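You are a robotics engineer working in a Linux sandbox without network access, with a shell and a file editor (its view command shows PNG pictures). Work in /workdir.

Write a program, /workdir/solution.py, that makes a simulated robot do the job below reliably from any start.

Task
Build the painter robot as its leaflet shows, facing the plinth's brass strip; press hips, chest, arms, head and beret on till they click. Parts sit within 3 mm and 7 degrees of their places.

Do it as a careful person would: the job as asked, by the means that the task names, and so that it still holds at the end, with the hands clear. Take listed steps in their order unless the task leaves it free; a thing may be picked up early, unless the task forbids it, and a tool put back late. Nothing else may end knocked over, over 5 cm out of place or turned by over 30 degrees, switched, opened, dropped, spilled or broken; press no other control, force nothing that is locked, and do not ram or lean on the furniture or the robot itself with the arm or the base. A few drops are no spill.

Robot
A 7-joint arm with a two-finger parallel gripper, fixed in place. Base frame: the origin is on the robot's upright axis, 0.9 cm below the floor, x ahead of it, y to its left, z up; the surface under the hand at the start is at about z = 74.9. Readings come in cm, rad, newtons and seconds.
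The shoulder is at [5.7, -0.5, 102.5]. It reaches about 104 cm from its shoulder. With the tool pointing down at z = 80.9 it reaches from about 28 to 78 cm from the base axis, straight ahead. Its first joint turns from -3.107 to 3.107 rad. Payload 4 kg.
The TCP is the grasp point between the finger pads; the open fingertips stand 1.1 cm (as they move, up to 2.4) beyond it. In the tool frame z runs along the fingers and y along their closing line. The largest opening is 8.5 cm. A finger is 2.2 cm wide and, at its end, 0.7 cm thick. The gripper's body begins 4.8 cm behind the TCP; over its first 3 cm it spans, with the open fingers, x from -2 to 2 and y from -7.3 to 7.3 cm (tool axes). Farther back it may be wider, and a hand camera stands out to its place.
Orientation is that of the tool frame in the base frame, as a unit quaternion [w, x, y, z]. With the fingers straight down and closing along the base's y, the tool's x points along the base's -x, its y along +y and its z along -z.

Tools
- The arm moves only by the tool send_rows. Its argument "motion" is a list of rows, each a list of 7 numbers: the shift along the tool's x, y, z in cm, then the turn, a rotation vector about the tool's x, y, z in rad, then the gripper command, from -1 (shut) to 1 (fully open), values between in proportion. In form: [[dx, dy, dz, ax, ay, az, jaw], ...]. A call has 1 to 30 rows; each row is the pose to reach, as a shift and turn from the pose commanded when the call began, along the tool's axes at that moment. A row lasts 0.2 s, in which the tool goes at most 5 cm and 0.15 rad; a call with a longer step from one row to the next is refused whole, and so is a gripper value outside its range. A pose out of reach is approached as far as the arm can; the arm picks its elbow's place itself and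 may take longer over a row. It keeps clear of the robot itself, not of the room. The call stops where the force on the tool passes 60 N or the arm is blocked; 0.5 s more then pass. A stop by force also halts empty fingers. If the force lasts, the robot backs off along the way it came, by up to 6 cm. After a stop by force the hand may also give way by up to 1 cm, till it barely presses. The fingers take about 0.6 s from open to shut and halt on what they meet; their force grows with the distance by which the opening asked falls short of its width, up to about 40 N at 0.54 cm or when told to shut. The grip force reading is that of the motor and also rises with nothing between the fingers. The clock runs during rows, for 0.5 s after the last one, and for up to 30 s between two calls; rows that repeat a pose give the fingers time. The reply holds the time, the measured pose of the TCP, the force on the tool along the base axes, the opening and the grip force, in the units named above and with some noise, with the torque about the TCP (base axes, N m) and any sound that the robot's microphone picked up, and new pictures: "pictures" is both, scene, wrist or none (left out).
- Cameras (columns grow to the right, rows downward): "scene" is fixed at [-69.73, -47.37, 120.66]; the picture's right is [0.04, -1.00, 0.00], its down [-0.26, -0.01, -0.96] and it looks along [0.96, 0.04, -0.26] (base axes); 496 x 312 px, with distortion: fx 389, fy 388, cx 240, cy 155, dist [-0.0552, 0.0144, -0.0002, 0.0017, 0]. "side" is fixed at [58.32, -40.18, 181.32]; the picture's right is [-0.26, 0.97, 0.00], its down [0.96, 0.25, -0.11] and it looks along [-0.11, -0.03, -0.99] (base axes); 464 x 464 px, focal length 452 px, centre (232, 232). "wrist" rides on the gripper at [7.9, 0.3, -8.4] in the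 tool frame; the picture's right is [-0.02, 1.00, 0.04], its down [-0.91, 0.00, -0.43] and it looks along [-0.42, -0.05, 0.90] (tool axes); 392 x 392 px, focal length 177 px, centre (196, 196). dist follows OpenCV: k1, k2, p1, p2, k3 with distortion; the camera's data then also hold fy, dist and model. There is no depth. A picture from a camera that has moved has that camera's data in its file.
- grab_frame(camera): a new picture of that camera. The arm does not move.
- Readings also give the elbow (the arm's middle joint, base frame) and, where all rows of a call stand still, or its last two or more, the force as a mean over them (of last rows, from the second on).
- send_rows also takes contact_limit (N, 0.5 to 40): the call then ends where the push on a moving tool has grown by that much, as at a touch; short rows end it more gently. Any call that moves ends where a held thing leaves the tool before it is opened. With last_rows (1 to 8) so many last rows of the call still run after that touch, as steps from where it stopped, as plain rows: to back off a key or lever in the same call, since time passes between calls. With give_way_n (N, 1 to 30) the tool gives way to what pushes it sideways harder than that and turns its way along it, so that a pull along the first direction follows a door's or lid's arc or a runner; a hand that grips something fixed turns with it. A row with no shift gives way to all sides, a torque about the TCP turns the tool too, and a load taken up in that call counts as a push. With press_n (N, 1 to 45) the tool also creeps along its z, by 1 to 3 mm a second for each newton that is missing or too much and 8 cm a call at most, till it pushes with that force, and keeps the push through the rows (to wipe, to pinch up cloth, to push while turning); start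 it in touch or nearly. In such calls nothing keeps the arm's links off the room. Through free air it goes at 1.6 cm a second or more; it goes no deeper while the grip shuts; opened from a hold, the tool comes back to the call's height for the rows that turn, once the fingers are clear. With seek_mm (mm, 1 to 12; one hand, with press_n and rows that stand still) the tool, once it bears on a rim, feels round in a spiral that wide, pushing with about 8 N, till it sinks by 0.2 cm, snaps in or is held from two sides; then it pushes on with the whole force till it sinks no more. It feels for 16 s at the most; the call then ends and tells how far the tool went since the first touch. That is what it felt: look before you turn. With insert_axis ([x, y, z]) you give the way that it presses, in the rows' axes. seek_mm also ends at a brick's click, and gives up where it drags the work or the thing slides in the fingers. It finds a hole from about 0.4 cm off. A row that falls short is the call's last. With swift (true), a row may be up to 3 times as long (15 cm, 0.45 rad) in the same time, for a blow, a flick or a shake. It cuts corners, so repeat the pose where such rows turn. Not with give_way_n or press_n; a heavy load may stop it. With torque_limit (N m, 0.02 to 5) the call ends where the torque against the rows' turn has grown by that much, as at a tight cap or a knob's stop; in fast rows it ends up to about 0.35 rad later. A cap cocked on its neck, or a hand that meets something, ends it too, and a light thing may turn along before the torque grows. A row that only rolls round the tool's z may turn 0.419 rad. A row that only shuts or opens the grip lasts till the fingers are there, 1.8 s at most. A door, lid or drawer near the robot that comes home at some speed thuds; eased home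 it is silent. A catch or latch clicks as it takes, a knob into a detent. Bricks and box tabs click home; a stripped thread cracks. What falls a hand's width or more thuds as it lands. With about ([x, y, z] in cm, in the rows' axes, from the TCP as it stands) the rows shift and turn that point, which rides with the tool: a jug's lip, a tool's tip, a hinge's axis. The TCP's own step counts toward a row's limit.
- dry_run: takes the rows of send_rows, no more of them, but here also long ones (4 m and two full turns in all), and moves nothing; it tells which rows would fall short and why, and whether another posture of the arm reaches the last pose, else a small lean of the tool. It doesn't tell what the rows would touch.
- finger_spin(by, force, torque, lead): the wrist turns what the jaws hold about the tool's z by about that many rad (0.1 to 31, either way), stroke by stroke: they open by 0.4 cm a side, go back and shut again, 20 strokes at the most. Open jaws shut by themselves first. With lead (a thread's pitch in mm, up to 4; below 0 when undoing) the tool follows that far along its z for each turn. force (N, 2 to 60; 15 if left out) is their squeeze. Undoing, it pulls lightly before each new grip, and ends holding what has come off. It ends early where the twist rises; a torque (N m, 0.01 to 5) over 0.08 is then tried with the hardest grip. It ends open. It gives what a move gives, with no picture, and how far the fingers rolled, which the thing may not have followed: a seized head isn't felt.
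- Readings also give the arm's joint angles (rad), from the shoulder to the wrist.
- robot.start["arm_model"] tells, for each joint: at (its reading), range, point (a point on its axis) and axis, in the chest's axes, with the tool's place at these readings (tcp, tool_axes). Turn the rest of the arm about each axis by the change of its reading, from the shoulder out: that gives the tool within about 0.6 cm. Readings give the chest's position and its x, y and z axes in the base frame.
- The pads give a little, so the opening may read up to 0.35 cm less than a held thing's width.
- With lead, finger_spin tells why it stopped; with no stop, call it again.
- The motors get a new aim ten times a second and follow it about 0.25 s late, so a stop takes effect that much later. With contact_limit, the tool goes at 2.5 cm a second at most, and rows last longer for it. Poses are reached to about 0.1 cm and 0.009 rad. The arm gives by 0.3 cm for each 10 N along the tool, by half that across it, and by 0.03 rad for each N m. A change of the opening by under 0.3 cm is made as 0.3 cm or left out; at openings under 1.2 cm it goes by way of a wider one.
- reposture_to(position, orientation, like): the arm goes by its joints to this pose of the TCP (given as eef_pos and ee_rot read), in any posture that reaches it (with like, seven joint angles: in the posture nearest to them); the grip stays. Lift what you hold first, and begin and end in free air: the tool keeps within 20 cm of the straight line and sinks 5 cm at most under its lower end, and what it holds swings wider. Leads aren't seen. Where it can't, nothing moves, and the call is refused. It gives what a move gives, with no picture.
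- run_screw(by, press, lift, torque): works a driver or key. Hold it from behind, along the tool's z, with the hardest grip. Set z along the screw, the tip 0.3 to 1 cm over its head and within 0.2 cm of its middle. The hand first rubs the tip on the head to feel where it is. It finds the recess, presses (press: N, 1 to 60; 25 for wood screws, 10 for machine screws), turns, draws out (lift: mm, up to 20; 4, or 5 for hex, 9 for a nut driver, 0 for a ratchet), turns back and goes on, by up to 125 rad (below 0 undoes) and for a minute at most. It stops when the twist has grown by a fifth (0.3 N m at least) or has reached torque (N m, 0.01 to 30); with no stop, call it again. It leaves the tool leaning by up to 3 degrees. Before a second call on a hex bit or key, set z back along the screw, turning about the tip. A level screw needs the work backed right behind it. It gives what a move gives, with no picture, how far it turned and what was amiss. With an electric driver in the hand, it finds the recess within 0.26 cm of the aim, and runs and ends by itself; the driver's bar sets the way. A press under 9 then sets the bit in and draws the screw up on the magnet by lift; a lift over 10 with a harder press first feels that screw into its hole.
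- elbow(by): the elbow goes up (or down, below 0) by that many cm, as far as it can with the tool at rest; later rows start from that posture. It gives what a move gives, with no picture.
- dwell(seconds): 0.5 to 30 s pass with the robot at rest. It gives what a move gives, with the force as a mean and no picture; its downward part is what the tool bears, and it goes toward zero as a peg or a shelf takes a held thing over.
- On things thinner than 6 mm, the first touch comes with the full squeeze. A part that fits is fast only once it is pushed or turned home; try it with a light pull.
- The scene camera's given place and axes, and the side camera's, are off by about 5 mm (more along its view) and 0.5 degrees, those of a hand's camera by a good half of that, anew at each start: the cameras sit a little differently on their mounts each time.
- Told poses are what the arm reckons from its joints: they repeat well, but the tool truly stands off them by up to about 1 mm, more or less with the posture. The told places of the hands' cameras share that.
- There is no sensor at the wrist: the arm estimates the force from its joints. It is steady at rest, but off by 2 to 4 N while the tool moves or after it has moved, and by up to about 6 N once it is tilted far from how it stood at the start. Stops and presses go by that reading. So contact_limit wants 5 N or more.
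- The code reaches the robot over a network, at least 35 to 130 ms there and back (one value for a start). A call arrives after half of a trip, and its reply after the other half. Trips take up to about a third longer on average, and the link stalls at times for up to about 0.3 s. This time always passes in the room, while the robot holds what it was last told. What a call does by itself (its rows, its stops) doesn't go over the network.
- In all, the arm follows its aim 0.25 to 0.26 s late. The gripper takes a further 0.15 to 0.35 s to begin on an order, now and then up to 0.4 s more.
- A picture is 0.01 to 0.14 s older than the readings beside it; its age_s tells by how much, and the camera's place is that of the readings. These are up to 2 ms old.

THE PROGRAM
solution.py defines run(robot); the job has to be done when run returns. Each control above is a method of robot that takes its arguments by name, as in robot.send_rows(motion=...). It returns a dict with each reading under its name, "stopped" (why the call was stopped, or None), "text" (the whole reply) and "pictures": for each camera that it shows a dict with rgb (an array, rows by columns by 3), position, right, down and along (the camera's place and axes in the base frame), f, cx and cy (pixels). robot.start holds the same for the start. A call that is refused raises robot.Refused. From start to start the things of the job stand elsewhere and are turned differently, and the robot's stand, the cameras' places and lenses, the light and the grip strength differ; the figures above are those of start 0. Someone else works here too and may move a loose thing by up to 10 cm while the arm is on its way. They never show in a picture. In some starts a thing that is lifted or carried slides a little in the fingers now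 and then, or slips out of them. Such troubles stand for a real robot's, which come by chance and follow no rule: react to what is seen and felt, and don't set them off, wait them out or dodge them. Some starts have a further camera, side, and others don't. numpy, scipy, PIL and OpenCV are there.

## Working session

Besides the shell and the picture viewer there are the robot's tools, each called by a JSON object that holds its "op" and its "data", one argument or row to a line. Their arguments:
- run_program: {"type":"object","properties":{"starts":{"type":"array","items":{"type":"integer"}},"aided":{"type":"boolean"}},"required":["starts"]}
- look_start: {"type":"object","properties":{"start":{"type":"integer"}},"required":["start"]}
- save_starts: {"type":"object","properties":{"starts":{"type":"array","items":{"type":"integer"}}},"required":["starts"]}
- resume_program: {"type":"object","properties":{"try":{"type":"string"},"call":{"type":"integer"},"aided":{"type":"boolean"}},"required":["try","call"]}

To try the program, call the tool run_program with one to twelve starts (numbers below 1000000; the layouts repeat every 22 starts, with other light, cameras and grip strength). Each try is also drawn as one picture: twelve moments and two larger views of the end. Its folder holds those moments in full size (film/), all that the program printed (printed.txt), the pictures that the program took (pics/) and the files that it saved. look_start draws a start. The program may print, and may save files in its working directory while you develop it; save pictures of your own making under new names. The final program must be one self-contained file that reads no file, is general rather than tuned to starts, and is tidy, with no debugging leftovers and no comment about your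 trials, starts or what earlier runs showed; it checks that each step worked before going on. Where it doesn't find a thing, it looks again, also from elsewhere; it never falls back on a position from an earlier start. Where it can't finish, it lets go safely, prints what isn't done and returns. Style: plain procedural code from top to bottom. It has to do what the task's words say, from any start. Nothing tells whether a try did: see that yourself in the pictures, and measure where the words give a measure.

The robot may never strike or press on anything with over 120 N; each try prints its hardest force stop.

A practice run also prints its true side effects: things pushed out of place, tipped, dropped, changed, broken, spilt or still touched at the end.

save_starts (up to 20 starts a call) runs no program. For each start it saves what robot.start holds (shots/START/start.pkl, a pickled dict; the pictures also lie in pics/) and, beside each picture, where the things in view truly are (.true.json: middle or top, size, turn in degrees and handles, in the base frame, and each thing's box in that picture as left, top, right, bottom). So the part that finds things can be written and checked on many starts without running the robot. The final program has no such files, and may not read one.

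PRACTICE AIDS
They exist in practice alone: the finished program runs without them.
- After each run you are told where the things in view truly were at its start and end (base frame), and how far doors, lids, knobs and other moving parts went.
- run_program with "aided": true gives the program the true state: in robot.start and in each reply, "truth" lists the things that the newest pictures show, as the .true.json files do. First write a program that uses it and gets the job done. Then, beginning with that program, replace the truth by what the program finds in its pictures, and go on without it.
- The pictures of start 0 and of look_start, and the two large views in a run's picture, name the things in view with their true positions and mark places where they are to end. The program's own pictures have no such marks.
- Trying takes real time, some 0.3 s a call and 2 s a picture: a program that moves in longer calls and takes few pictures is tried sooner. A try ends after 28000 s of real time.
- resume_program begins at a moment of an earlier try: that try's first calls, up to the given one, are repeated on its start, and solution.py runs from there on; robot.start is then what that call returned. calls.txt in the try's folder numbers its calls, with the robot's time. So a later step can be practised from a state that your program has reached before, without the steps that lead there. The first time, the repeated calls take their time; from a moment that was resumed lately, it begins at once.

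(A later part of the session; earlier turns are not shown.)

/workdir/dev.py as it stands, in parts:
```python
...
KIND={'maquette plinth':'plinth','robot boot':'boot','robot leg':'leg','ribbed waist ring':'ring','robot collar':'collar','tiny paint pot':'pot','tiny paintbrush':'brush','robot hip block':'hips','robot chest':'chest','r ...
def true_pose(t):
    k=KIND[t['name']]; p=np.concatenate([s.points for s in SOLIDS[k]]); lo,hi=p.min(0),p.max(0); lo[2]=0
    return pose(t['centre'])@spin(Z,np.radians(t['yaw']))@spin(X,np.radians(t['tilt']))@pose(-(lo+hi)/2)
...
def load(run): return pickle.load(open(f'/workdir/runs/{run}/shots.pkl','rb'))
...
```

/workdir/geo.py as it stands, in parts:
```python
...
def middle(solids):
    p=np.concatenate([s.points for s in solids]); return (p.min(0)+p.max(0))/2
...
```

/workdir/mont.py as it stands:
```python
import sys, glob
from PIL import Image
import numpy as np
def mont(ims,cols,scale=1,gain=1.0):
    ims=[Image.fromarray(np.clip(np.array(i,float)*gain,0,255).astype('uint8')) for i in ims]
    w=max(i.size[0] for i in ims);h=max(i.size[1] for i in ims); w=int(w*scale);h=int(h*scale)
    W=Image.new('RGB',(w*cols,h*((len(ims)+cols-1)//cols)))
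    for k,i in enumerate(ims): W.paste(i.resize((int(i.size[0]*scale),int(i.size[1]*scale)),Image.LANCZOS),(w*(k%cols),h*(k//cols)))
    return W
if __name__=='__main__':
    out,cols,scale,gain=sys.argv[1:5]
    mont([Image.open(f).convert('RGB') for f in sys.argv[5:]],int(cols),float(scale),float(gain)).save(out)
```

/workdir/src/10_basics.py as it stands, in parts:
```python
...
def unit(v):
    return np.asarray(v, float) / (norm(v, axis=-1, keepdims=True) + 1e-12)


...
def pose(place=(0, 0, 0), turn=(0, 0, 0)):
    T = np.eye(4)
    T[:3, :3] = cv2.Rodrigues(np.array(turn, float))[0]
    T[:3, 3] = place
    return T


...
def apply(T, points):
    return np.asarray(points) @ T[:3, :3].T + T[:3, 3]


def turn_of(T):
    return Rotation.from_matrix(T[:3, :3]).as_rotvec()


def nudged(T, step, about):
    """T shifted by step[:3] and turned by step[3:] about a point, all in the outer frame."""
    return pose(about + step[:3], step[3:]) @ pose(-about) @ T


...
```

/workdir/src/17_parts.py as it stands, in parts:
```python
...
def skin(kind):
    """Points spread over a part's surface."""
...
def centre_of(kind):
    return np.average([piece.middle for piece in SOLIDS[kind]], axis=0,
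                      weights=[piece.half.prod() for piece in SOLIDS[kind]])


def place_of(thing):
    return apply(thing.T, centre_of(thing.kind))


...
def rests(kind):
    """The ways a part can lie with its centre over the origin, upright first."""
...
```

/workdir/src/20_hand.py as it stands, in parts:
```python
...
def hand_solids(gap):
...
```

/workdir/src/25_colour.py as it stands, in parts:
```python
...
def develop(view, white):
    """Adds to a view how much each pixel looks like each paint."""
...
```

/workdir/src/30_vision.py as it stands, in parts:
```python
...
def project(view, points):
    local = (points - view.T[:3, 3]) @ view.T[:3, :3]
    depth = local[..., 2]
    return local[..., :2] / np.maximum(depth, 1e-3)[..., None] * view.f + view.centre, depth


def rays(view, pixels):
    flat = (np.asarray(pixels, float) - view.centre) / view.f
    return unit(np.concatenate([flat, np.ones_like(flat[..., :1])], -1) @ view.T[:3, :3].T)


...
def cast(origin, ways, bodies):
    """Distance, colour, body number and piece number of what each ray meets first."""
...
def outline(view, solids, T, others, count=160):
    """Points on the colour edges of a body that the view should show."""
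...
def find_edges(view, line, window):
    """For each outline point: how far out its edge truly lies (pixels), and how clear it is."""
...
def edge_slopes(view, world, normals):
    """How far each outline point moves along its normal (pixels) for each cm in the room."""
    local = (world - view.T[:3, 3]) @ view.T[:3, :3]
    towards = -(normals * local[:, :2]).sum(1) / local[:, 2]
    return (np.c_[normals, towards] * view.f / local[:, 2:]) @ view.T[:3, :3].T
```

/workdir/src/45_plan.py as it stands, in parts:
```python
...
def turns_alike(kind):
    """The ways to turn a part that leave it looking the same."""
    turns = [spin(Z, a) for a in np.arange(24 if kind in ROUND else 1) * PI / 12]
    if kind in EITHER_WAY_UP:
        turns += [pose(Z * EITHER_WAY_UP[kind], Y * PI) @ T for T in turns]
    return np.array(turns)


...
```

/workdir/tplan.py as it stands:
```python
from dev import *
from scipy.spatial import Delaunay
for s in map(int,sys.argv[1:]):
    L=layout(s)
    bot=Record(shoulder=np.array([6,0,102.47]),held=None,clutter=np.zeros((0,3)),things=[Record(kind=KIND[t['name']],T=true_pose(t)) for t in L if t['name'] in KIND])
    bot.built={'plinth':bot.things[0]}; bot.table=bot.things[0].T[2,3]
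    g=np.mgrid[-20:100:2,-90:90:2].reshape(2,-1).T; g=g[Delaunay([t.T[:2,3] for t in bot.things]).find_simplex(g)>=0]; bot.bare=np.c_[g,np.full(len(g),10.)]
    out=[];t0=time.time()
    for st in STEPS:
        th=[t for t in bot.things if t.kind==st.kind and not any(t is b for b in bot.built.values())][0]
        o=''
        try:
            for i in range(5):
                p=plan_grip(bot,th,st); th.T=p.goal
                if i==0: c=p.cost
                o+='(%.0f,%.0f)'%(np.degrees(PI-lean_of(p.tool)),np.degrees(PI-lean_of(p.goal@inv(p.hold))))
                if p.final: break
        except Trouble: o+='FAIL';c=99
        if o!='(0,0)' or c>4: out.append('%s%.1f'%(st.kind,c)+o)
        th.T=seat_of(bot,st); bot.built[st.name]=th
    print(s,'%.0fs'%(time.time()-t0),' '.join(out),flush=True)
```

```bash
cd /workdir && cat > src/35_recognise.py <<'E'

# ---------------------------------------------------------------- recognising and measuring

ON_TABLE = np.array([1.0, 1.0, 0.03, 0.002, 0.002, 0.5])
ANY_WAY = np.array([1.0, 1.0, 1.0, 0.3, 0.3, 0.3])
MAIN_COLOUR = {'plinth': BLACK, 'boot': RED, 'leg': BLUE, 'hips': TEAL, 'ring': BLACK,
               'chest': TEAL, 'fist': BLUE, 'palm': BLUE, 'collar': ORANGE, 'head': CREAM,
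               'beret': RED, 'pot': PURPLE, 'brush': ORANGE, 'stand': WOOD}


def bodies_of(things):
    return [(SOLIDS[thing.kind], thing.T) for thing in things]


def in_the_way(view, T, things):
    """The hand, and those of some things that may hide or border a body in a view."""
    way = unit(T[:3, 3] - view.T[:3, 3])
    return [view.hand] + bodies_of([
        thing for thing in things if norm(np.cross(place_of(thing) - view.T[:3, 3], way)) < 13])


def edge_terms(view, solids, T, others, window, count=160):
    line = outline(view, solids, T, others, count)
    if not len(line.points):
        return np.zeros((0, 3)), np.zeros((0, 3)), np.zeros(0), np.zeros(0)
    miss, clear = find_edges(view, line, window)
    world = apply(T, line.points)
    telling = ~(np.isin(line.inner, (BLACK, HOLE)) & np.isin(line.outer, (BLACK, HAND)))
    return (world[telling], edge_slopes(view, world, line.normals)[telling], miss[telling],
            (clear / (1 + (4 * miss / window) ** 2))[telling])


def fit(views, solids, T, leeway, things, windows=(6, 4, 3, 2, 2), start=None):
    """The pose near T at which a body's outline lies best on the edges in the views."""
    pivot = np.mean([piece.middle for piece in solids], axis=0)
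    now = T if start is None else start
    for window in windows:
        about = apply(now, pivot)
        H = np.diag(1 / leeway ** 2)
        g = H @ np.r_[apply(T, pivot) - about, turn_of(T @ inv(now))]
        for view in views:
            world, slopes, miss, weight = edge_terms(view, solids, now,
                                                     in_the_way(view, now, things), window)
            J = np.c_[slopes, np.cross(world - about, slopes)]
            weight = weight * (2 / window) ** 2
            H, g = H + J.T @ (J * weight[:, None]), g + J.T @ (weight * miss)
        now = nudged(now, np.linalg.solve(H, g), about)
    return now


def judge(views, kind, T, things):
    """How well the views bear out a part at a pose: its colours, its edges, and in all."""
    rows = []
    for view in views:
        others = in_the_way(view, T, things)
        pixels, depth = project(view, apply(T, skin(kind)))
        low, high = np.maximum(pixels.min(0), 0), np.minimum(pixels.max(0), view.size - 1)
        if depth.min() < 2 or (high - low).min() < 1:
            continue
        grid = np.stack(np.meshgrid(*np.linspace(low, high, 26).T), -1).reshape(-1, 2)
        _, colour, body, _ = cast(view.T[:3, 3], rays(view, grid), [(SOLIDS[kind], T)] + others)
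        column, row = np.round(grid[body == 0]).astype(int).T
        cell = (high - low).prod() / 25 ** 2 * (depth.mean() / view.f) ** 2
        weight = edge_terms(view, SOLIDS[kind], T, others, 4, 120)[3]
        rows.append((len(row) * cell, view.like[colour[body == 0], row, column].sum() * cell,
                     len(weight), weight.sum()))
    area, painted, length, edged = np.sum(rows + [(1e-6, 0, 3, 0)], axis=0)
    colours, edges = painted / area, edged / length
    return Record(kind=kind, T=T, colours=colours, edges=edges, quality=colours * edges,
                  merit=(painted - 0.45 * area) / max(len(rows), 1) * (0.3 + edges))


@functools.lru_cache(maxsize=None)
def aspects(kind):
    """For many lines of sight: coloured points spread over what shows of a part, and its area."""
    k = np.arange(150) + 0.5
    height, angle = 1 - k / 75, k * 2.39996
    ways = np.c_[np.sqrt(1 - height ** 2)[:, None] * np.c_[np.cos(angle), np.sin(angle)], height]
    found = []
    for way in ways:
        across = unit(np.cross(way, (0.3, 0.5, 0.8)))
        axes = np.array([across, np.cross(way, across)])
        flat = (skin(kind) - centre_of(kind)) @ axes.T
        grid = np.stack(np.meshgrid(*np.linspace(flat.min(0), flat.max(0), 22).T), -1)
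        eye = centre_of(kind) - 60 * way
        sights = unit(60 * way + grid.reshape(-1, 2) @ axes)
        reach, colour, body, _ = cast(eye, sights, [(SOLIDS[kind], np.eye(4))])
        hits = np.flatnonzero(body == 0)
        some = hits[np.linspace(0, len(hits) - 1, 70).astype(int)]
        found.append((eye + sights[some] * reach[some, None], colour[some],
                      len(hits) * np.ptp(flat, axis=0).prod() / 21 ** 2))
    return (ways, *map(np.array, zip(*found)))


def cover(view, bodies, margin):
    """The pixels that some bodies take up in a view."""
    mask = np.zeros(view.rgb.shape[:2], np.uint8)
    for solids, T in bodies:
        for piece in solids:
            pixels, depth = project(view, apply(T, piece.points))
            if (depth > 0.5).sum() > 2:
                cv2.fillConvexPoly(mask, cv2.convexHull(np.round(pixels[depth > 0.5]).astype(
                    np.int32)), 1)
    return cv2.dilate(mask, np.ones((2 * margin + 1,) * 2, np.uint8)) > 0


def pixels_at(view, points, masked):
    """Rows and columns of points in a view, and which of them it shows."""
    pixels, depth = project(view, points)
    column, row = np.moveaxis(np.clip(pixels + 0.5, 0, view.size - 1).astype(int), -1, 0)
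    inside = (depth > 2) & (pixels.min(-1) > 0) & (pixels < view.size - 1).all(-1)
    return row, column, inside & ~masked[row, column]


def guesses(views, masks, kind, place, count):
    """The poses of a part lying near a place that best match the colours in the views."""
    ways, points, colours, areas = aspects(kind)
    shifts = np.mgrid[-3:4, -3:4, :1].reshape(3, -1).T * np.sqrt(areas.max()) / 7
    found = []
    for rest in rests(kind):
        yaws = [0] if kind in ROUND and abs(rest.T[2, 2]) > 0.99 else np.arange(24) * PI / 12
        poses = np.array([pose(place, Z * yaw) @ rest.T for yaw in yaws])
        score = 0
        for view, mask in zip(views, masks):
            n = ((unit(place - view.T[:3, 3]) @ poses[:, :3, :3]) @ ways.T).argmax(1)
            world = points[n] @ np.swapaxes(poses[:, :3, :3], 1, 2) + poses[:, None, :3, 3]
            row, column, shown = pixels_at(view, world + shifts[:, None, None], mask)
            score = score + ((view.like[colours[n], row, column] - 0.45) * shown).mean(2) * areas[n]
        best = score.max(0)
        found += [(best[k] * (1 if rest.firm else 0.9), pose(shifts[score[:, k].argmax()]) @ poses[k])
                  for k in np.flatnonzero((best >= np.roll(best, 1)) & (best >= np.roll(best, -1)))]
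    found.sort(key=lambda guess: -guess[0])
    return [T for score, T in found[:count] if score > max(0.7 * found[0][0], 0)]


def best_views(views, place, count):
    """Near views of a place, from directions as different as there are."""
    left = [view for view in views if pixels_at(view, place + Z, view.blocked)[2]]
    chosen = []
    while left and len(chosen) < count:
        ways = [unit(view.T[:3, 3] - place) for view in chosen]
        merits = [min([0.6] + [norm(unit(view.T[:3, 3] - place) - way) for way in ways])
                  / norm(view.T[:3, 3] - place) ** 2 for view in left]
        chosen.append(left.pop(int(np.argmax(merits))))
    return chosen


def colour_patches(views, masks, colours, middle, radius):
    """Places at a level where the views agree on a colour."""
    steps = np.arange(-radius, radius, 0.4)
    grid = np.stack(np.meshgrid(steps, steps, [0]), -1)[:, :, 0] + middle
    votes, count = np.zeros((len(colours),) + grid.shape[:2]), 0
    for view, mask in zip(views, masks):
        row, column, shown = pixels_at(view, grid, mask)
        votes += view.like[colours][:, row, column] * shown
        count = count + shown
    for colour, share in zip(colours, votes / np.maximum(count, min(len(views), 2.5))):
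        labels, number = ndimage.label(ndimage.binary_fill_holes(share > 0.52))
        depth = ndimage.distance_transform_edt(labels)
        for k, window in enumerate(ndimage.find_objects(labels)):
            inside = labels[window] == k + 1
            if inside.sum() > 1 and inside.sum() < 1600:
                yield colour, np.average(grid[window][inside], 0, depth[window][inside]), inside.sum() * 0.16


def recognise(views, kinds, middle, radius, known):
    """Parts of the given kinds that lie round a place at its level, apart from the known ones."""
    found, tried = [], []
    colours = sorted({MAIN_COLOUR[kind] for kind in kinds})
    for height in (0.8, 0.8, 3.2):
        masks = [view.blocked | cover(view, bodies_of(known + found), 1) for view in views]
        offers = []
        for colour, place, area in colour_patches(views, masks, colours, middle + Z * height, radius):
            place[2] = middle[2]
            near = best_views(views, place, 3)
            if len(near) < min(len(views), 2) or any(
                    colour == other and norm(place - spot) < 0.7 for other, spot in tried):
                continue
            tried.append((colour, place))
            hidden = [mask for view in near for other, mask in zip(views, masks) if other is view]
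            for kind in kinds:
                if MAIN_COLOUR[kind] == colour and 0.02 < area / aspects(kind)[3].max() < 3:
                    offers += [judge(near, kind, fit(near, SOLIDS[kind], T, ON_TABLE, known + found),
                                     known + found) for T in guesses(near, hidden, kind, place, 4)]
        for offer in sorted(offers, key=lambda offer: -offer.merit):
            if offer.quality > 0.3 and not any(overlap(offer, other) for other in known + found):
                found.append(offer)
    return found


def overlap(one, other):
    """Whether two things would take up the same room."""
    if {one.kind, other.kind} == {'brush', 'stand'} or norm(one.T[:3, 3] - other.T[:3, 3]) > 15:
        return False
    for a, b in ((one, other), (other, one)):
        points = apply(inv(b.T) @ a.T, 0.8 * skin(a.kind) + 0.2 * centre_of(a.kind))
        depth = np.min([(points @ piece.planes[:, :3].T + piece.planes[:, 3]).max(1)
                        for piece in SOLIDS[b.kind]], axis=0)
        if (depth < 0).mean() > 0.15:
            return True
    return False
E
cat > src/50_look.py <<'E'

# ---------------------------------------------------------------- looking


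def as_view(picture, tool, gap):
    told = pose(picture['position'], turn_of(np.c_[picture['right'], picture['down'],
                                                   picture['along']]))
    view = Record(told=told, T=told, f=picture['f'], rgb=np.asarray(picture['rgb']),
                  centre=np.array([picture['cx'], picture['cy']]) - 0.5,
                  hand=(hand_solids(round(min(gap, 8.5), 1)), tool))
    view.size = np.array(view.rgb.shape[1::-1])
    view.blocked = cover(view, [view.hand], 8)
    return view
E
cat >> dev.py <<'E'
def tool_T(r):
    q=r['ee_rot']; return pose(r['eef_pos'],Rotation.from_quat([q[1],q[2],q[3],q[0]]).as_rotvec())
def shot_view(c): return as_view(c,tool_T(c['read']),c['read']['finger_gap'])
def compare(found,truth):
    out=[];used=set()
    for t in truth:
        k=KIND.get(t['name'])
        if not k: continue
        T=true_pose(t); c=[(norm(place_of(f)-apply(T,centre_of(k))),i) for i,f in enumerate(found) if f.kind==k]
        if not c or min(c)[0]>2.5: out.append('MISS-'+k); continue
        d,i=min(c); used.add(i); f=found[i]; a=min(norm(turn_of(inv(T)@f.T@S)) for S in turns_alike(k))
        out.append('%s %.2f'%(k[:3],f.quality)+(' ANG%.0f'%np.degrees(a) if a>0.2 else '')+(' D%.1f'%d if d>0.8 else ''))
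    return ', '.join(out+['FALSE-%s %.2f %s'%(f.kind,f.quality,f.T[:2,3].round()) for i,f in enumerate(found) if i not in used])
E
cat > tdet.py <<'E'
from dev import *
for s in map(int,sys.argv[1:]):
    S=load('007_start%d'%s); cs=[c for c in S if c['tag'][0] in('in','out')]
    th={}
    for c in cs:
        for t in c['truth']: th[(t['name'],tuple(t['centre']))]=t
    th=list(th.values()); tz=[t for t in th if 'plinth' in t['name']][0]['foot_top_z'][0]
    vs=[shot_view(c) for c in cs]
    w=np.median([np.median(c['rgb'][:220].reshape(-1,3),0) for c in S if c['tag'][0]=='pl'],0)
    for v in vs: develop(v,w)
    a=np.arctan2(vs[4].T[1,3],vs[4].T[0,3]-6); t0=time.time()
    found=recognise(vs,list(SOLIDS),np.array([6+40*np.cos(a),40*np.sin(a),tz]),75,[])
    print(s,'%.0fs'%(time.time()-t0),compare(found,th),flush=True)
E
export OMP_NUM_THREADS=1 OPENBLAS_NUM_THREADS=1; (python tdet.py 22 24 27 29 30 > /tmp/a.txt 2>&1 &) ; timeout 550 python tdet.py 32 33 37 42 43; sleep 5; cat /tmp/a.txt
```

```text
32 34s pli 0.47, boo 0.65, leg 0.67, boo 0.78, leg 0.68, rin 0.70, col 0.78, MISS-pot, bru 0.44, hip 0.68, che 0.71, fis 0.58, pal 0.69, hea 0.62, ber 0.85, sta 0.58, FALSE-plinth 0.44 [ 73. -70.], FALSE-collar 0.38 [-16. -82.], FALSE-ring 0.36 [-47. -69.], FALSE-ring 0.31 [-19. -68.]
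33 31s pli 0.61, boo 0.79, leg 0.64, boo 0.84, leg 0.59, rin 0.71, col 0.61 ANG180, MISS-pot, MISS-brush, hip 0.79, che 0.60, fis 0.53 ANG90, pal 0.61, hea 0.46 ANG90, ber 0.82, sta 0.48, FALSE-collar 0.32 [ 36. -78.], FALSE-ring 0.35 [ 27. -74.]
37 30s pli 0.51, boo 0.62, leg 0.58, boo 0.74, leg 0.74, rin 0.49, col 0.62, MISS-pot, MISS-brush, hip 0.70, che 0.75 ANG180, fis 0.68, pal 0.44, hea 0.63, ber 0.85, sta 0.57, FALSE-collar 0.35 [ 38. -68.], FALSE-ring 0.72 [ -9. -93.]
42 59s pli 0.69, boo 0.78, leg 0.70, boo 0.81, leg 0.76, rin 0.67, col 0.75, MISS-pot, MISS-brush, hip 0.74, che 0.80 ANG180, fis 0.71, pal 0.71, hea 0.64, ber 0.87, sta 0.71, FALSE-collar 0.30 [ 26. -66.], FALSE-ring 0.36 [ 20. -61.], FALSE-ring 0.37 [ 23. -59.], FALSE-collar 0.32 [ 25. -67.], FALSE-head 0.33 [  1. -97.]
43 35s pli 0.45, boo 0.62, leg 0.56, boo 0.58, leg 0.52, rin 0.64, col 0.43, MISS-pot, MISS-brush, hip 0.60, che 0.60, fis 0.50, pal 0.58, hea 0.38, ber 0.71, sta 0.44, FALSE-ring 0.41 [-64. -66.], FALSE-ring 0.33 [-14. -67.], FALSE-ring 0.31 [-43. -66.]
22 29s pli 0.67, boo 0.83, leg 0.76, boo 0.70, leg 0.79, rin 0.89, col 0.83, pot 0.31, MISS-brush, hip 0.83, che 0.85 ANG180, fis 0.79, pal 0.78, hea 0.56, ber 0.86, sta 0.61, FALSE-ring 0.32 [ 15. -75.], FALSE-ring 0.31 [100. -33.], FALSE-ring 0.31 [ 16. -74.], FALSE-ring 0.35 [103. -15.]
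24 92s pli 0.55, boo 0.68, leg 0.71, boo 0.67, leg 0.58, rin 0.58, col 0.60, MISS-pot, bru 0.33, hip 0.57, che 0.71, fis 0.69, pal 0.68, hea 0.64, ber 0.65, sta 0.62, FALSE-ring 0.31 [106.   1.], FALSE-collar 0.31 [ 35. -74.], FALSE-ring 0.30 [104.  -8.], FALSE-ring 0.38 [  5. -87.], FALSE-ring 0.30 [89. -7.], FALSE-ring 0.33 [18. 21.]
27 37s pli 0.46, boo 0.54, leg 0.46, boo 0.63, leg 0.53, rin 0.61, col 0.44, MISS-pot, bru 0.32, hip 0.63, che 0.54 ANG180, fis 0.47, pal 0.61, MISS-head, ber 0.66, sta 0.49, FALSE-collar 0.32 [-25. -71.], FALSE-ring 0.31 [-34. -64.], FALSE-ring 0.32 [-27. -60.], FALSE-collar 0.32 [-27. -72.], FALSE-collar 0.41 [-25. -73.]
29 29s MISS-plinth, boo 0.57 D0.8, leg 0.51, boo 0.55, leg 0.46, rin 0.65, col 0.54, MISS-pot, bru 0.34, hip 0.61, che 0.59 ANG180, fis 0.40, pal 0.39, hea 0.52 ANG180, ber 0.53, sta 0.63, FALSE-ring 0.32 [-24. -56.], FALSE-collar 0.31 [-17. -73.], FALSE-ring 0.32 [-24. -53.]
```

```bash
cd /workdir && wc -l src/*.py dev.py aid.py tdet.py tplan.py && ls runs | tail -50
```

```text
   69 src/10_basics.py
   40 src/15_shapes.py
  147 src/17_parts.py
   22 src/20_hand.py
   30 src/25_colour.py
  119 src/30_vision.py
  201 src/35_recognise.py
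  218 src/40_arm.py
  146 src/45_plan.py
   13 src/50_look.py
  125 src/60_handle.py
   36 dev.py
   34 aid.py
   13 tdet.py
   21 tplan.py
 1234 total
002_start1
004_start8
005_start2
005_start3
006_start13
007_start22
007_start24
007_start27
007_start29
007_start30
007_start32
007_start33
007_start37
007_start42
007_start43
008_start20
009_start20
010_start20
011_start20
012_start20
013_start20
014_start13
014_start20
015_start13
015_start16
015_start20
015_start3
016_start16
017_start16
```

```bash
cd /workdir && cat src/10_basics.py src/15_shapes.py src/17_parts.py src/20_hand.py
```

```text
"""Builds the painter robot on its plinth, step by step as the leaflet shows.

Lengths are in cm, angles in rad and forces in N. A pose is a 4 x 4 matrix. In a part's own
frame the origin is the mouth of its socket, z is up and the figure's front is along -y.
"""
import functools
import itertools
from types import SimpleNamespace as Record

import cv2
import numpy as np
from scipy import ndimage
from scipy.spatial import ConvexHull
from scipy.spatial.transform import Rotation

# ---------------------------------------------------------------- poses

X, Y, Z = np.eye(3)
PI = np.pi
norm = np.linalg.norm
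inv = np.linalg.inv


def unit(v):
    return np.asarray(v, float) / (norm(v, axis=-1, keepdims=True) + 1e-12)


def wrap(angle, period=2 * PI):
    return (angle + period / 2) % period - period / 2


def pose(place=(0, 0, 0), turn=(0, 0, 0)):
    T = np.eye(4)
    T[:3, :3] = cv2.Rodrigues(np.array(turn, float))[0]
    T[:3, 3] = place
    return T


def spin(axis, angle):
    return pose(turn=axis * angle)


def moved(T, place):
    T = T.copy()
    T[:3, 3] = place
    return T


def apply(T, points):
    return np.asarray(points) @ T[:3, :3].T + T[:3, 3]


def turn_of(T):
    return Rotation.from_matrix(T[:3, :3]).as_rotvec()


def nudged(T, step, about):
    """T shifted by step[:3] and turned by step[3:] about a point, all in the outer frame."""
    return pose(about + step[:3], step[3:]) @ pose(-about) @ T


def between(A, B, share):
    turn = turn_of(inv(A) @ B)
    return moved(A @ pose(turn=turn * share), A[:3, 3] + (B[:3, 3] - A[:3, 3]) * share)


def lean_of(T):
    return np.arccos(np.clip(T[2, 2], -1, 1))


# ---------------------------------------------------------------- shapes

RED, BLUE, TEAL, ORANGE, YELLOW, PURPLE, CREAM, WOOD, BRASS, BLACK, HOLE, STEEL, HAND = range(13)


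def solid(colour, points):
    """A convex piece of one colour."""
    points = np.array(points, float)
    planes = np.unique(np.round(ConvexHull(points).equations, 5), axis=0)
    low, high = points.min(0), points.max(0)
    middle = (low + high) / 2
    return Record(colour=colour, points=points, planes=planes, middle=middle,
                  half=(high - low) / 2, radius=norm(points - middle, axis=1).max())


def box(colour, xs, ys, zs, bevel=0.0):
    spans = np.array([xs, ys, zs], float)
    signs = np.array(list(itertools.product((-1, 1), repeat=3)))
    corners = spans.mean(1) + signs * (np.ptp(spans, axis=1) / 2 - bevel)
    if not bevel:
        return solid(colour, corners)
    ways = unit(list(itertools.product((0, 1), repeat=3))[1:])
    return solid(colour, (corners[:, None] + bevel * signs[:, None] * ways).reshape(-1, 3))


def lathe(colour, profile, at=np.eye(4)):
    """A round piece from (radius, height) pairs."""
    angles = np.arange(32) * PI / 16
    return solid(colour, apply(at, [(r * np.cos(a), r * np.sin(a), z)
                                    for r, z in profile for a in angles]))


def drum(colour, radius, low, high, at=np.eye(4)):
    return lathe(colour, [(radius, low), (radius, high)], at)


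def span(half, middle=0.0):
    return middle - half, middle + half


# ---------------------------------------------------------------- the kit


def arm_solids(hand):
    return [box(BLUE, span(1.1), span(1.2), (0, 2.0), 0.3),
            box(BLUE, span(0.8), (-4.4, -0.6), (0, 1.6), 0.3),
            box(HOLE, span(0.44), span(0.44), (-0.005, 0))] + hand


def bore(radius, height):
    return [drum(HOLE, radius, -0.005, 0), drum(HOLE, radius, height, height + 0.005)]


IN_FIST, ON_PALM = pose((0, -5.4, 0)), pose((0, -5.8, 0))
SOLIDS = {
    'plinth': [box(BLACK, span(6), (-5.0, 4.5), (0.25, 2.25), 0.3),
               box(BRASS, span(4), (-4.75, -3.75), (2.25, 2.35))]
    + [box(BRASS, span(0.4, x), span(0.4), (2.1, 10.43), 0.08) for x in (-1.9, 1.9)],
    'boot': [box(RED, span(1.5), (-1.4, 1.5), (0, 2.4), 0.3),
             box(RED, span(1.5), (-3.4, -0.9), (0, 1.45), 0.4),
             box(CREAM, span(1.5), (-3.4, -1.3), (0, 0.2)),
             box(HOLE, span(0.42), span(0.42), (-0.005, 0)),
             box(HOLE, span(0.42), span(0.42), (2.4, 2.405))],
    'leg': [lathe(BLUE, [(1.17, 0), (1.23, 0.1), (1.23, 1.7)]),
            lathe(BLUE, [(1.05, 1.7), (1.3, 2.3), (1.05, 2.9)]),
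            lathe(BLUE, [(1.23, 2.9), (1.23, 4.5), (1.17, 4.6)])] + bore(0.62, 4.6),
    'hips': [box(TEAL, span(3.5), span(1.8), (0, 2.4), 0.3),
             box(TEAL, span(0.5), span(0.5), (2.0, 5.2), 0.08),
             box(ORANGE, span(0.9), (-1.82, -1.8), (0.65, 1.75))]
    + [box(HOLE, span(0.43, x), span(0.43), (-0.005, 0)) for x in (-1.9, 1.9)],
    'ring': [lathe(BLACK, [(1.6, 0), (1.7, 0.2), (1.7, 1.4), (1.6, 1.6)])],
    'chest': [box(TEAL, span(2.9), span(2.1), (0, 5.2), 0.38),
              box(TEAL, span(0.5), span(0.5), (5.0, 7.4), 0.08),
              box(TEAL, span(5.4), span(1.1), (2.0, 3.2), 0.2),
              box(HOLE, span(0.53), span(0.53), (-0.005, 0))]
    + [box(TEAL, span(0.4, x), span(0.4), (3.0, 4.28), 0.08) for x in (-4.3, 4.3)],
    'fist': arm_solids([drum(ORANGE, 1.2, 0, 1.75, IN_FIST),
                        drum(HOLE, 0.42, 1.75, 1.755, IN_FIST)]),
    'palm': arm_solids([drum(CREAM, 1.4, 0, 0.77, ON_PALM), drum(CREAM, 0.35, 0.5, 1.4, ON_PALM)]),
    'collar': [lathe(ORANGE, [(1.73, 0), (1.8, 0.7), (1.55, 1.0)])] + bore(0.74, 1.0),
    'head': [box(CREAM, span(2.4), span(2.0), (0, 4.05), 0.38),
             drum(ORANGE, 0.8, -2.7, 2.7, pose((0, 0, 2.16), Y * PI / 2)),
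             drum(CREAM, 0.45, 3.5, 4.8), box(BLACK, span(2.0), (-2.02, -2.0), (0.8, 3.45)),
             box(HOLE, span(0.53), span(0.53), (-0.005, 0))],
    'beret': [lathe(RED, [(2.4, 0), (2.5, 0.9), (1.5, 1.5), (0.3, 1.7)]), drum(RED, 0.2, 1.5, 2.2)],
    'pot': [drum(PURPLE, 1.1, 0, 2.4), drum(YELLOW, 0.9, 2.4, 2.405), drum(HOLE, 0.42, -0.005, 0)],
    'brush': [drum(ORANGE, 0.38, 0, 1.55), drum(ORANGE, 0.65, 1.55, 4.35),
              drum(STEEL, 0.65, 4.35, 5.45), lathe(YELLOW, [(0.6, 5.45), (0.7, 6.05), (0.05, 7.6)])],
    'stand': [drum(WOOD, 2.0, 0, 2.0), drum(HOLE, 0.42, 2.0, 2.005)]}


# Where the jaws can hold a part: point, closing axis, width, and the cost of using that grip
# on the table and on the figure.
NEVER = np.inf
ARM_GRIPS = [((0, -3.45, 0.8), X, 1.6, 0, 0), ((0, -2.6, 0.8), X, 1.6, 0, NEVER),
             ((0, 0, 1.0), X, 2.2, 0.3, NEVER), ((0, -2.7, 0.8), Z, 1.6, 0, NEVER)]
GRIPS = {
    'boot': [((0, -0.95, 0.75), Y, 4.9, 0, 0), ((0, -0.2, 1.15), X, 3.0, 0, NEVER),
             ((0, 0, 1.2), Z, 2.4, 0, NEVER)],
    'leg': [((0, 0, 3.3), X, 2.45, 0, 0), ((0, 0, 2.3), Z, 4.6, 0.3, NEVER)],
    'hips': [((0, 0, 1.2), Y, 3.6, 0, 0), ((0, 0, 1.2), X, 7.0, 0.1, 0.1),
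             ((0, 0, 3.9), X, 1.0, 0.3, 1), ((0, 0, 2.6), Z, 5.2, 0.3, NEVER)],
    'ring': [((0, 0, 0.8), X, 3.35, 0, 0), ((0, 0, 0.8), Z, 1.6, 0, NEVER)],
    'chest': [((0, 0, 3.7), Y, 4.2, 0, 0), ((0, 0, 6.5), X, 1.0, 0.2, 1),
              ((0, 0, 0.75), X, 5.8, 0.3, NEVER), ((1.8, 0, 2.6), Z, 5.2, 0.1, NEVER),
              ((-1.8, 0, 2.6), Z, 5.2, 0.1, NEVER)],
    'fist': ARM_GRIPS + [((0, -2.7, 0.8), Y, 7.75, 0.8, NEVER)],
    'palm': ARM_GRIPS,
    'collar': [((0, 0, 0.48), X, 3.5, 0, 0), ((0, 0, 0.5), Z, 1.0, 0, NEVER)],
    'head': [((0, 0, 2.3), Y, 4.0, 0, 0), ((0, 0, 2.2), X, 5.4, 0.2, 0.3),
             ((0, 0, 2.4), Z, 4.8, 0.3, NEVER)],
    'beret': [((0, 0, 0.48), X, 4.9, 0, 0), ((0, 0, 1.1), Z, 2.2, 1, NEVER)],
    'pot': [((0, 0, 1.3), X, 2.2, 0, 0), ((0, 0, 1.2), Z, 2.4, 0, NEVER)],
    'brush': [((0, 0, 4.0), X, 1.3, 0, 0)]}
ROUND = ('leg', 'ring', 'collar', 'beret', 'pot', 'brush', 'stand')
EITHER_WAY_UP = {'leg': 4.6, 'ring': 1.6}


def leaflet_step(name, kind, seat, depth, onto, clicks=False, slides=0.0):
    """A part's seat on the plinth, how deep it goes on, and the step whose part carries it."""
    return Record(name=name, kind=kind, seat=pose(seat), depth=depth, onto=onto, clicks=clicks,
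                  slides=slides)


STEPS = [leaflet_step('right boot', 'boot', (-1.9, 0, 2.25), 8.18, 'plinth', slides=1.5),
         leaflet_step('left boot', 'boot', (1.9, 0, 2.25), 8.18, 'plinth', slides=1.5),
         leaflet_step('right leg', 'leg', (-1.9, 0, 4.65), 5.78, 'plinth'),
         leaflet_step('left leg', 'leg', (1.9, 0, 4.65), 5.78, 'plinth'),
         leaflet_step('hips', 'hips', (0, 0, 9.25), 1.18, 'plinth', True),
         leaflet_step('waist ring', 'ring', (0, 0, 11.65), 2.8, 'hips'),
         leaflet_step('chest', 'chest', (0, 0, 13.33), 1.12, 'hips', True),
         leaflet_step('arm with the fist', 'fist', (-4.3, 0, 16.53), 1.08, 'chest', True),
         leaflet_step('arm with the flat hand', 'palm', (4.3, 0, 16.53), 1.08, 'chest', True),
         leaflet_step('collar', 'collar', (0, 0, 18.53), 2.2, 'chest'),
         leaflet_step('head', 'head', (0, 0, 19.58), 1.2, 'chest', True),
         leaflet_step('beret', 'beret', (0, 0, 23.6), 0.75, 'head', True),
         leaflet_step('paint pot', 'pot', (4.3, -5.8, 17.3), 0.63, 'arm with the flat hand'),
         leaflet_step('brush', 'brush', (-4.3, -5.4, 16.73), 1.55, 'arm with the fist')]


@functools.lru_cache(maxsize=None)
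def skin(kind):
    """Points spread over a part's surface."""
    clouds = []
    for piece in SOLIDS[kind]:
        if piece.half.min() > 0.02:
            axes = [np.linspace(-h, h, int(h / 0.3) + 2) for h in piece.half]
            grid = np.stack(np.meshgrid(*axes), -1).reshape(-1, 3)
            grid = grid[np.isclose(abs(grid), piece.half).any(1)] + piece.middle
            for _ in range(3):
                beyond = grid @ piece.planes[:, :3].T + piece.planes[:, 3]
                grid -= piece.planes[beyond.argmax(1), :3] * np.maximum(beyond.max(1), 0)[:, None]
            clouds.append(grid)
    return np.concatenate(clouds)


@functools.lru_cache(maxsize=None)
def centre_of(kind):
    return np.average([piece.middle for piece in SOLIDS[kind]], axis=0,
                      weights=[piece.half.prod() for piece in SOLIDS[kind]])


def place_of(thing):
    return apply(thing.T, centre_of(thing.kind))


@functools.lru_cache(maxsize=None)
def rests(kind):
    """The ways a part can lie with its centre over the origin, upright first."""
    points = np.concatenate([piece.points for piece in SOLIDS[kind] if piece.half.min() > 0.02])
    points = points - centre_of(kind)
    hull = ConvexHull(points)
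    faces = np.unique(np.round(hull.equations, 4), axis=0)
    found = [Record(T=pose(-centre_of(kind) * (1, 1, 0)), firm=kind != 'brush')]
    for face in faces[np.argsort(-faces[:, 3])] if kind in GRIPS else []:
        up = -unit(face[:3])
        around = unit(np.cross(up, unit(hull.points[hull.vertices]) + 1e-3))
        rise = [(-(unit(up + lean * around) @ points.T).min(1)).min() + face[3]
                for lean in (0.08, 0.4)]
        if kind in ROUND:
            up = np.array([0, norm(up[:2]), abs(up[2]) if kind in EITHER_WAY_UP else up[2]])
        if rise[0] > -1e-3 and all(up @ rest.T[2, :3] < 0.94 for rest in found):
            T = spin(unit(np.cross(up, Z) + 1e-6 * X), np.arccos(np.clip(up[2], -1, 1)))
            found.append(Record(T=pose(-Z * face[3]) @ T @ pose(-centre_of(kind)),
                                firm=rise[1] > -0.01))
    return found

# ---------------------------------------------------------------- the hand


def tip_of(gap):
    """How far the fingertips stand beyond the TCP at an opening."""
    return np.sqrt(5.7 ** 2 - (gap / 2 - 0.6) ** 2) - 3.3


@functools.lru_cache(maxsize=None)
def hand_solids(gap):
    half, tip = gap / 2, tip_of(gap)
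    solids = [box(HAND, span(1.6), span(4.2), (-8.5, -5.2)), drum(HAND, 3.8, -14, -8.0)]
    for side in (-1, 1):
        link = [(half + 0.3, tip - 4.7), (half + 1.6, tip - 4.7), (half + 3.1, tip - 5.6),
                (6.6, -7.2), (6.6, -9.0), (0.7, -8.3)]
        solids += [box(HAND, span(1.1), span(0.35, side * (half + 0.35)), (tip - 3.75, tip)),
                   box(HAND, span(0.8), span(0.3, side * (half + 1.0)), (tip - 3.75, tip - 0.3)),
                   box(HAND, span(1.35), span(0.75, side * (half + 0.85)), (tip - 5.0, tip - 3.8)),
                   solid(HAND, [(x, side * y, z) for x in (-1.95, 1.95) for y, z in link])]
    return solids
```

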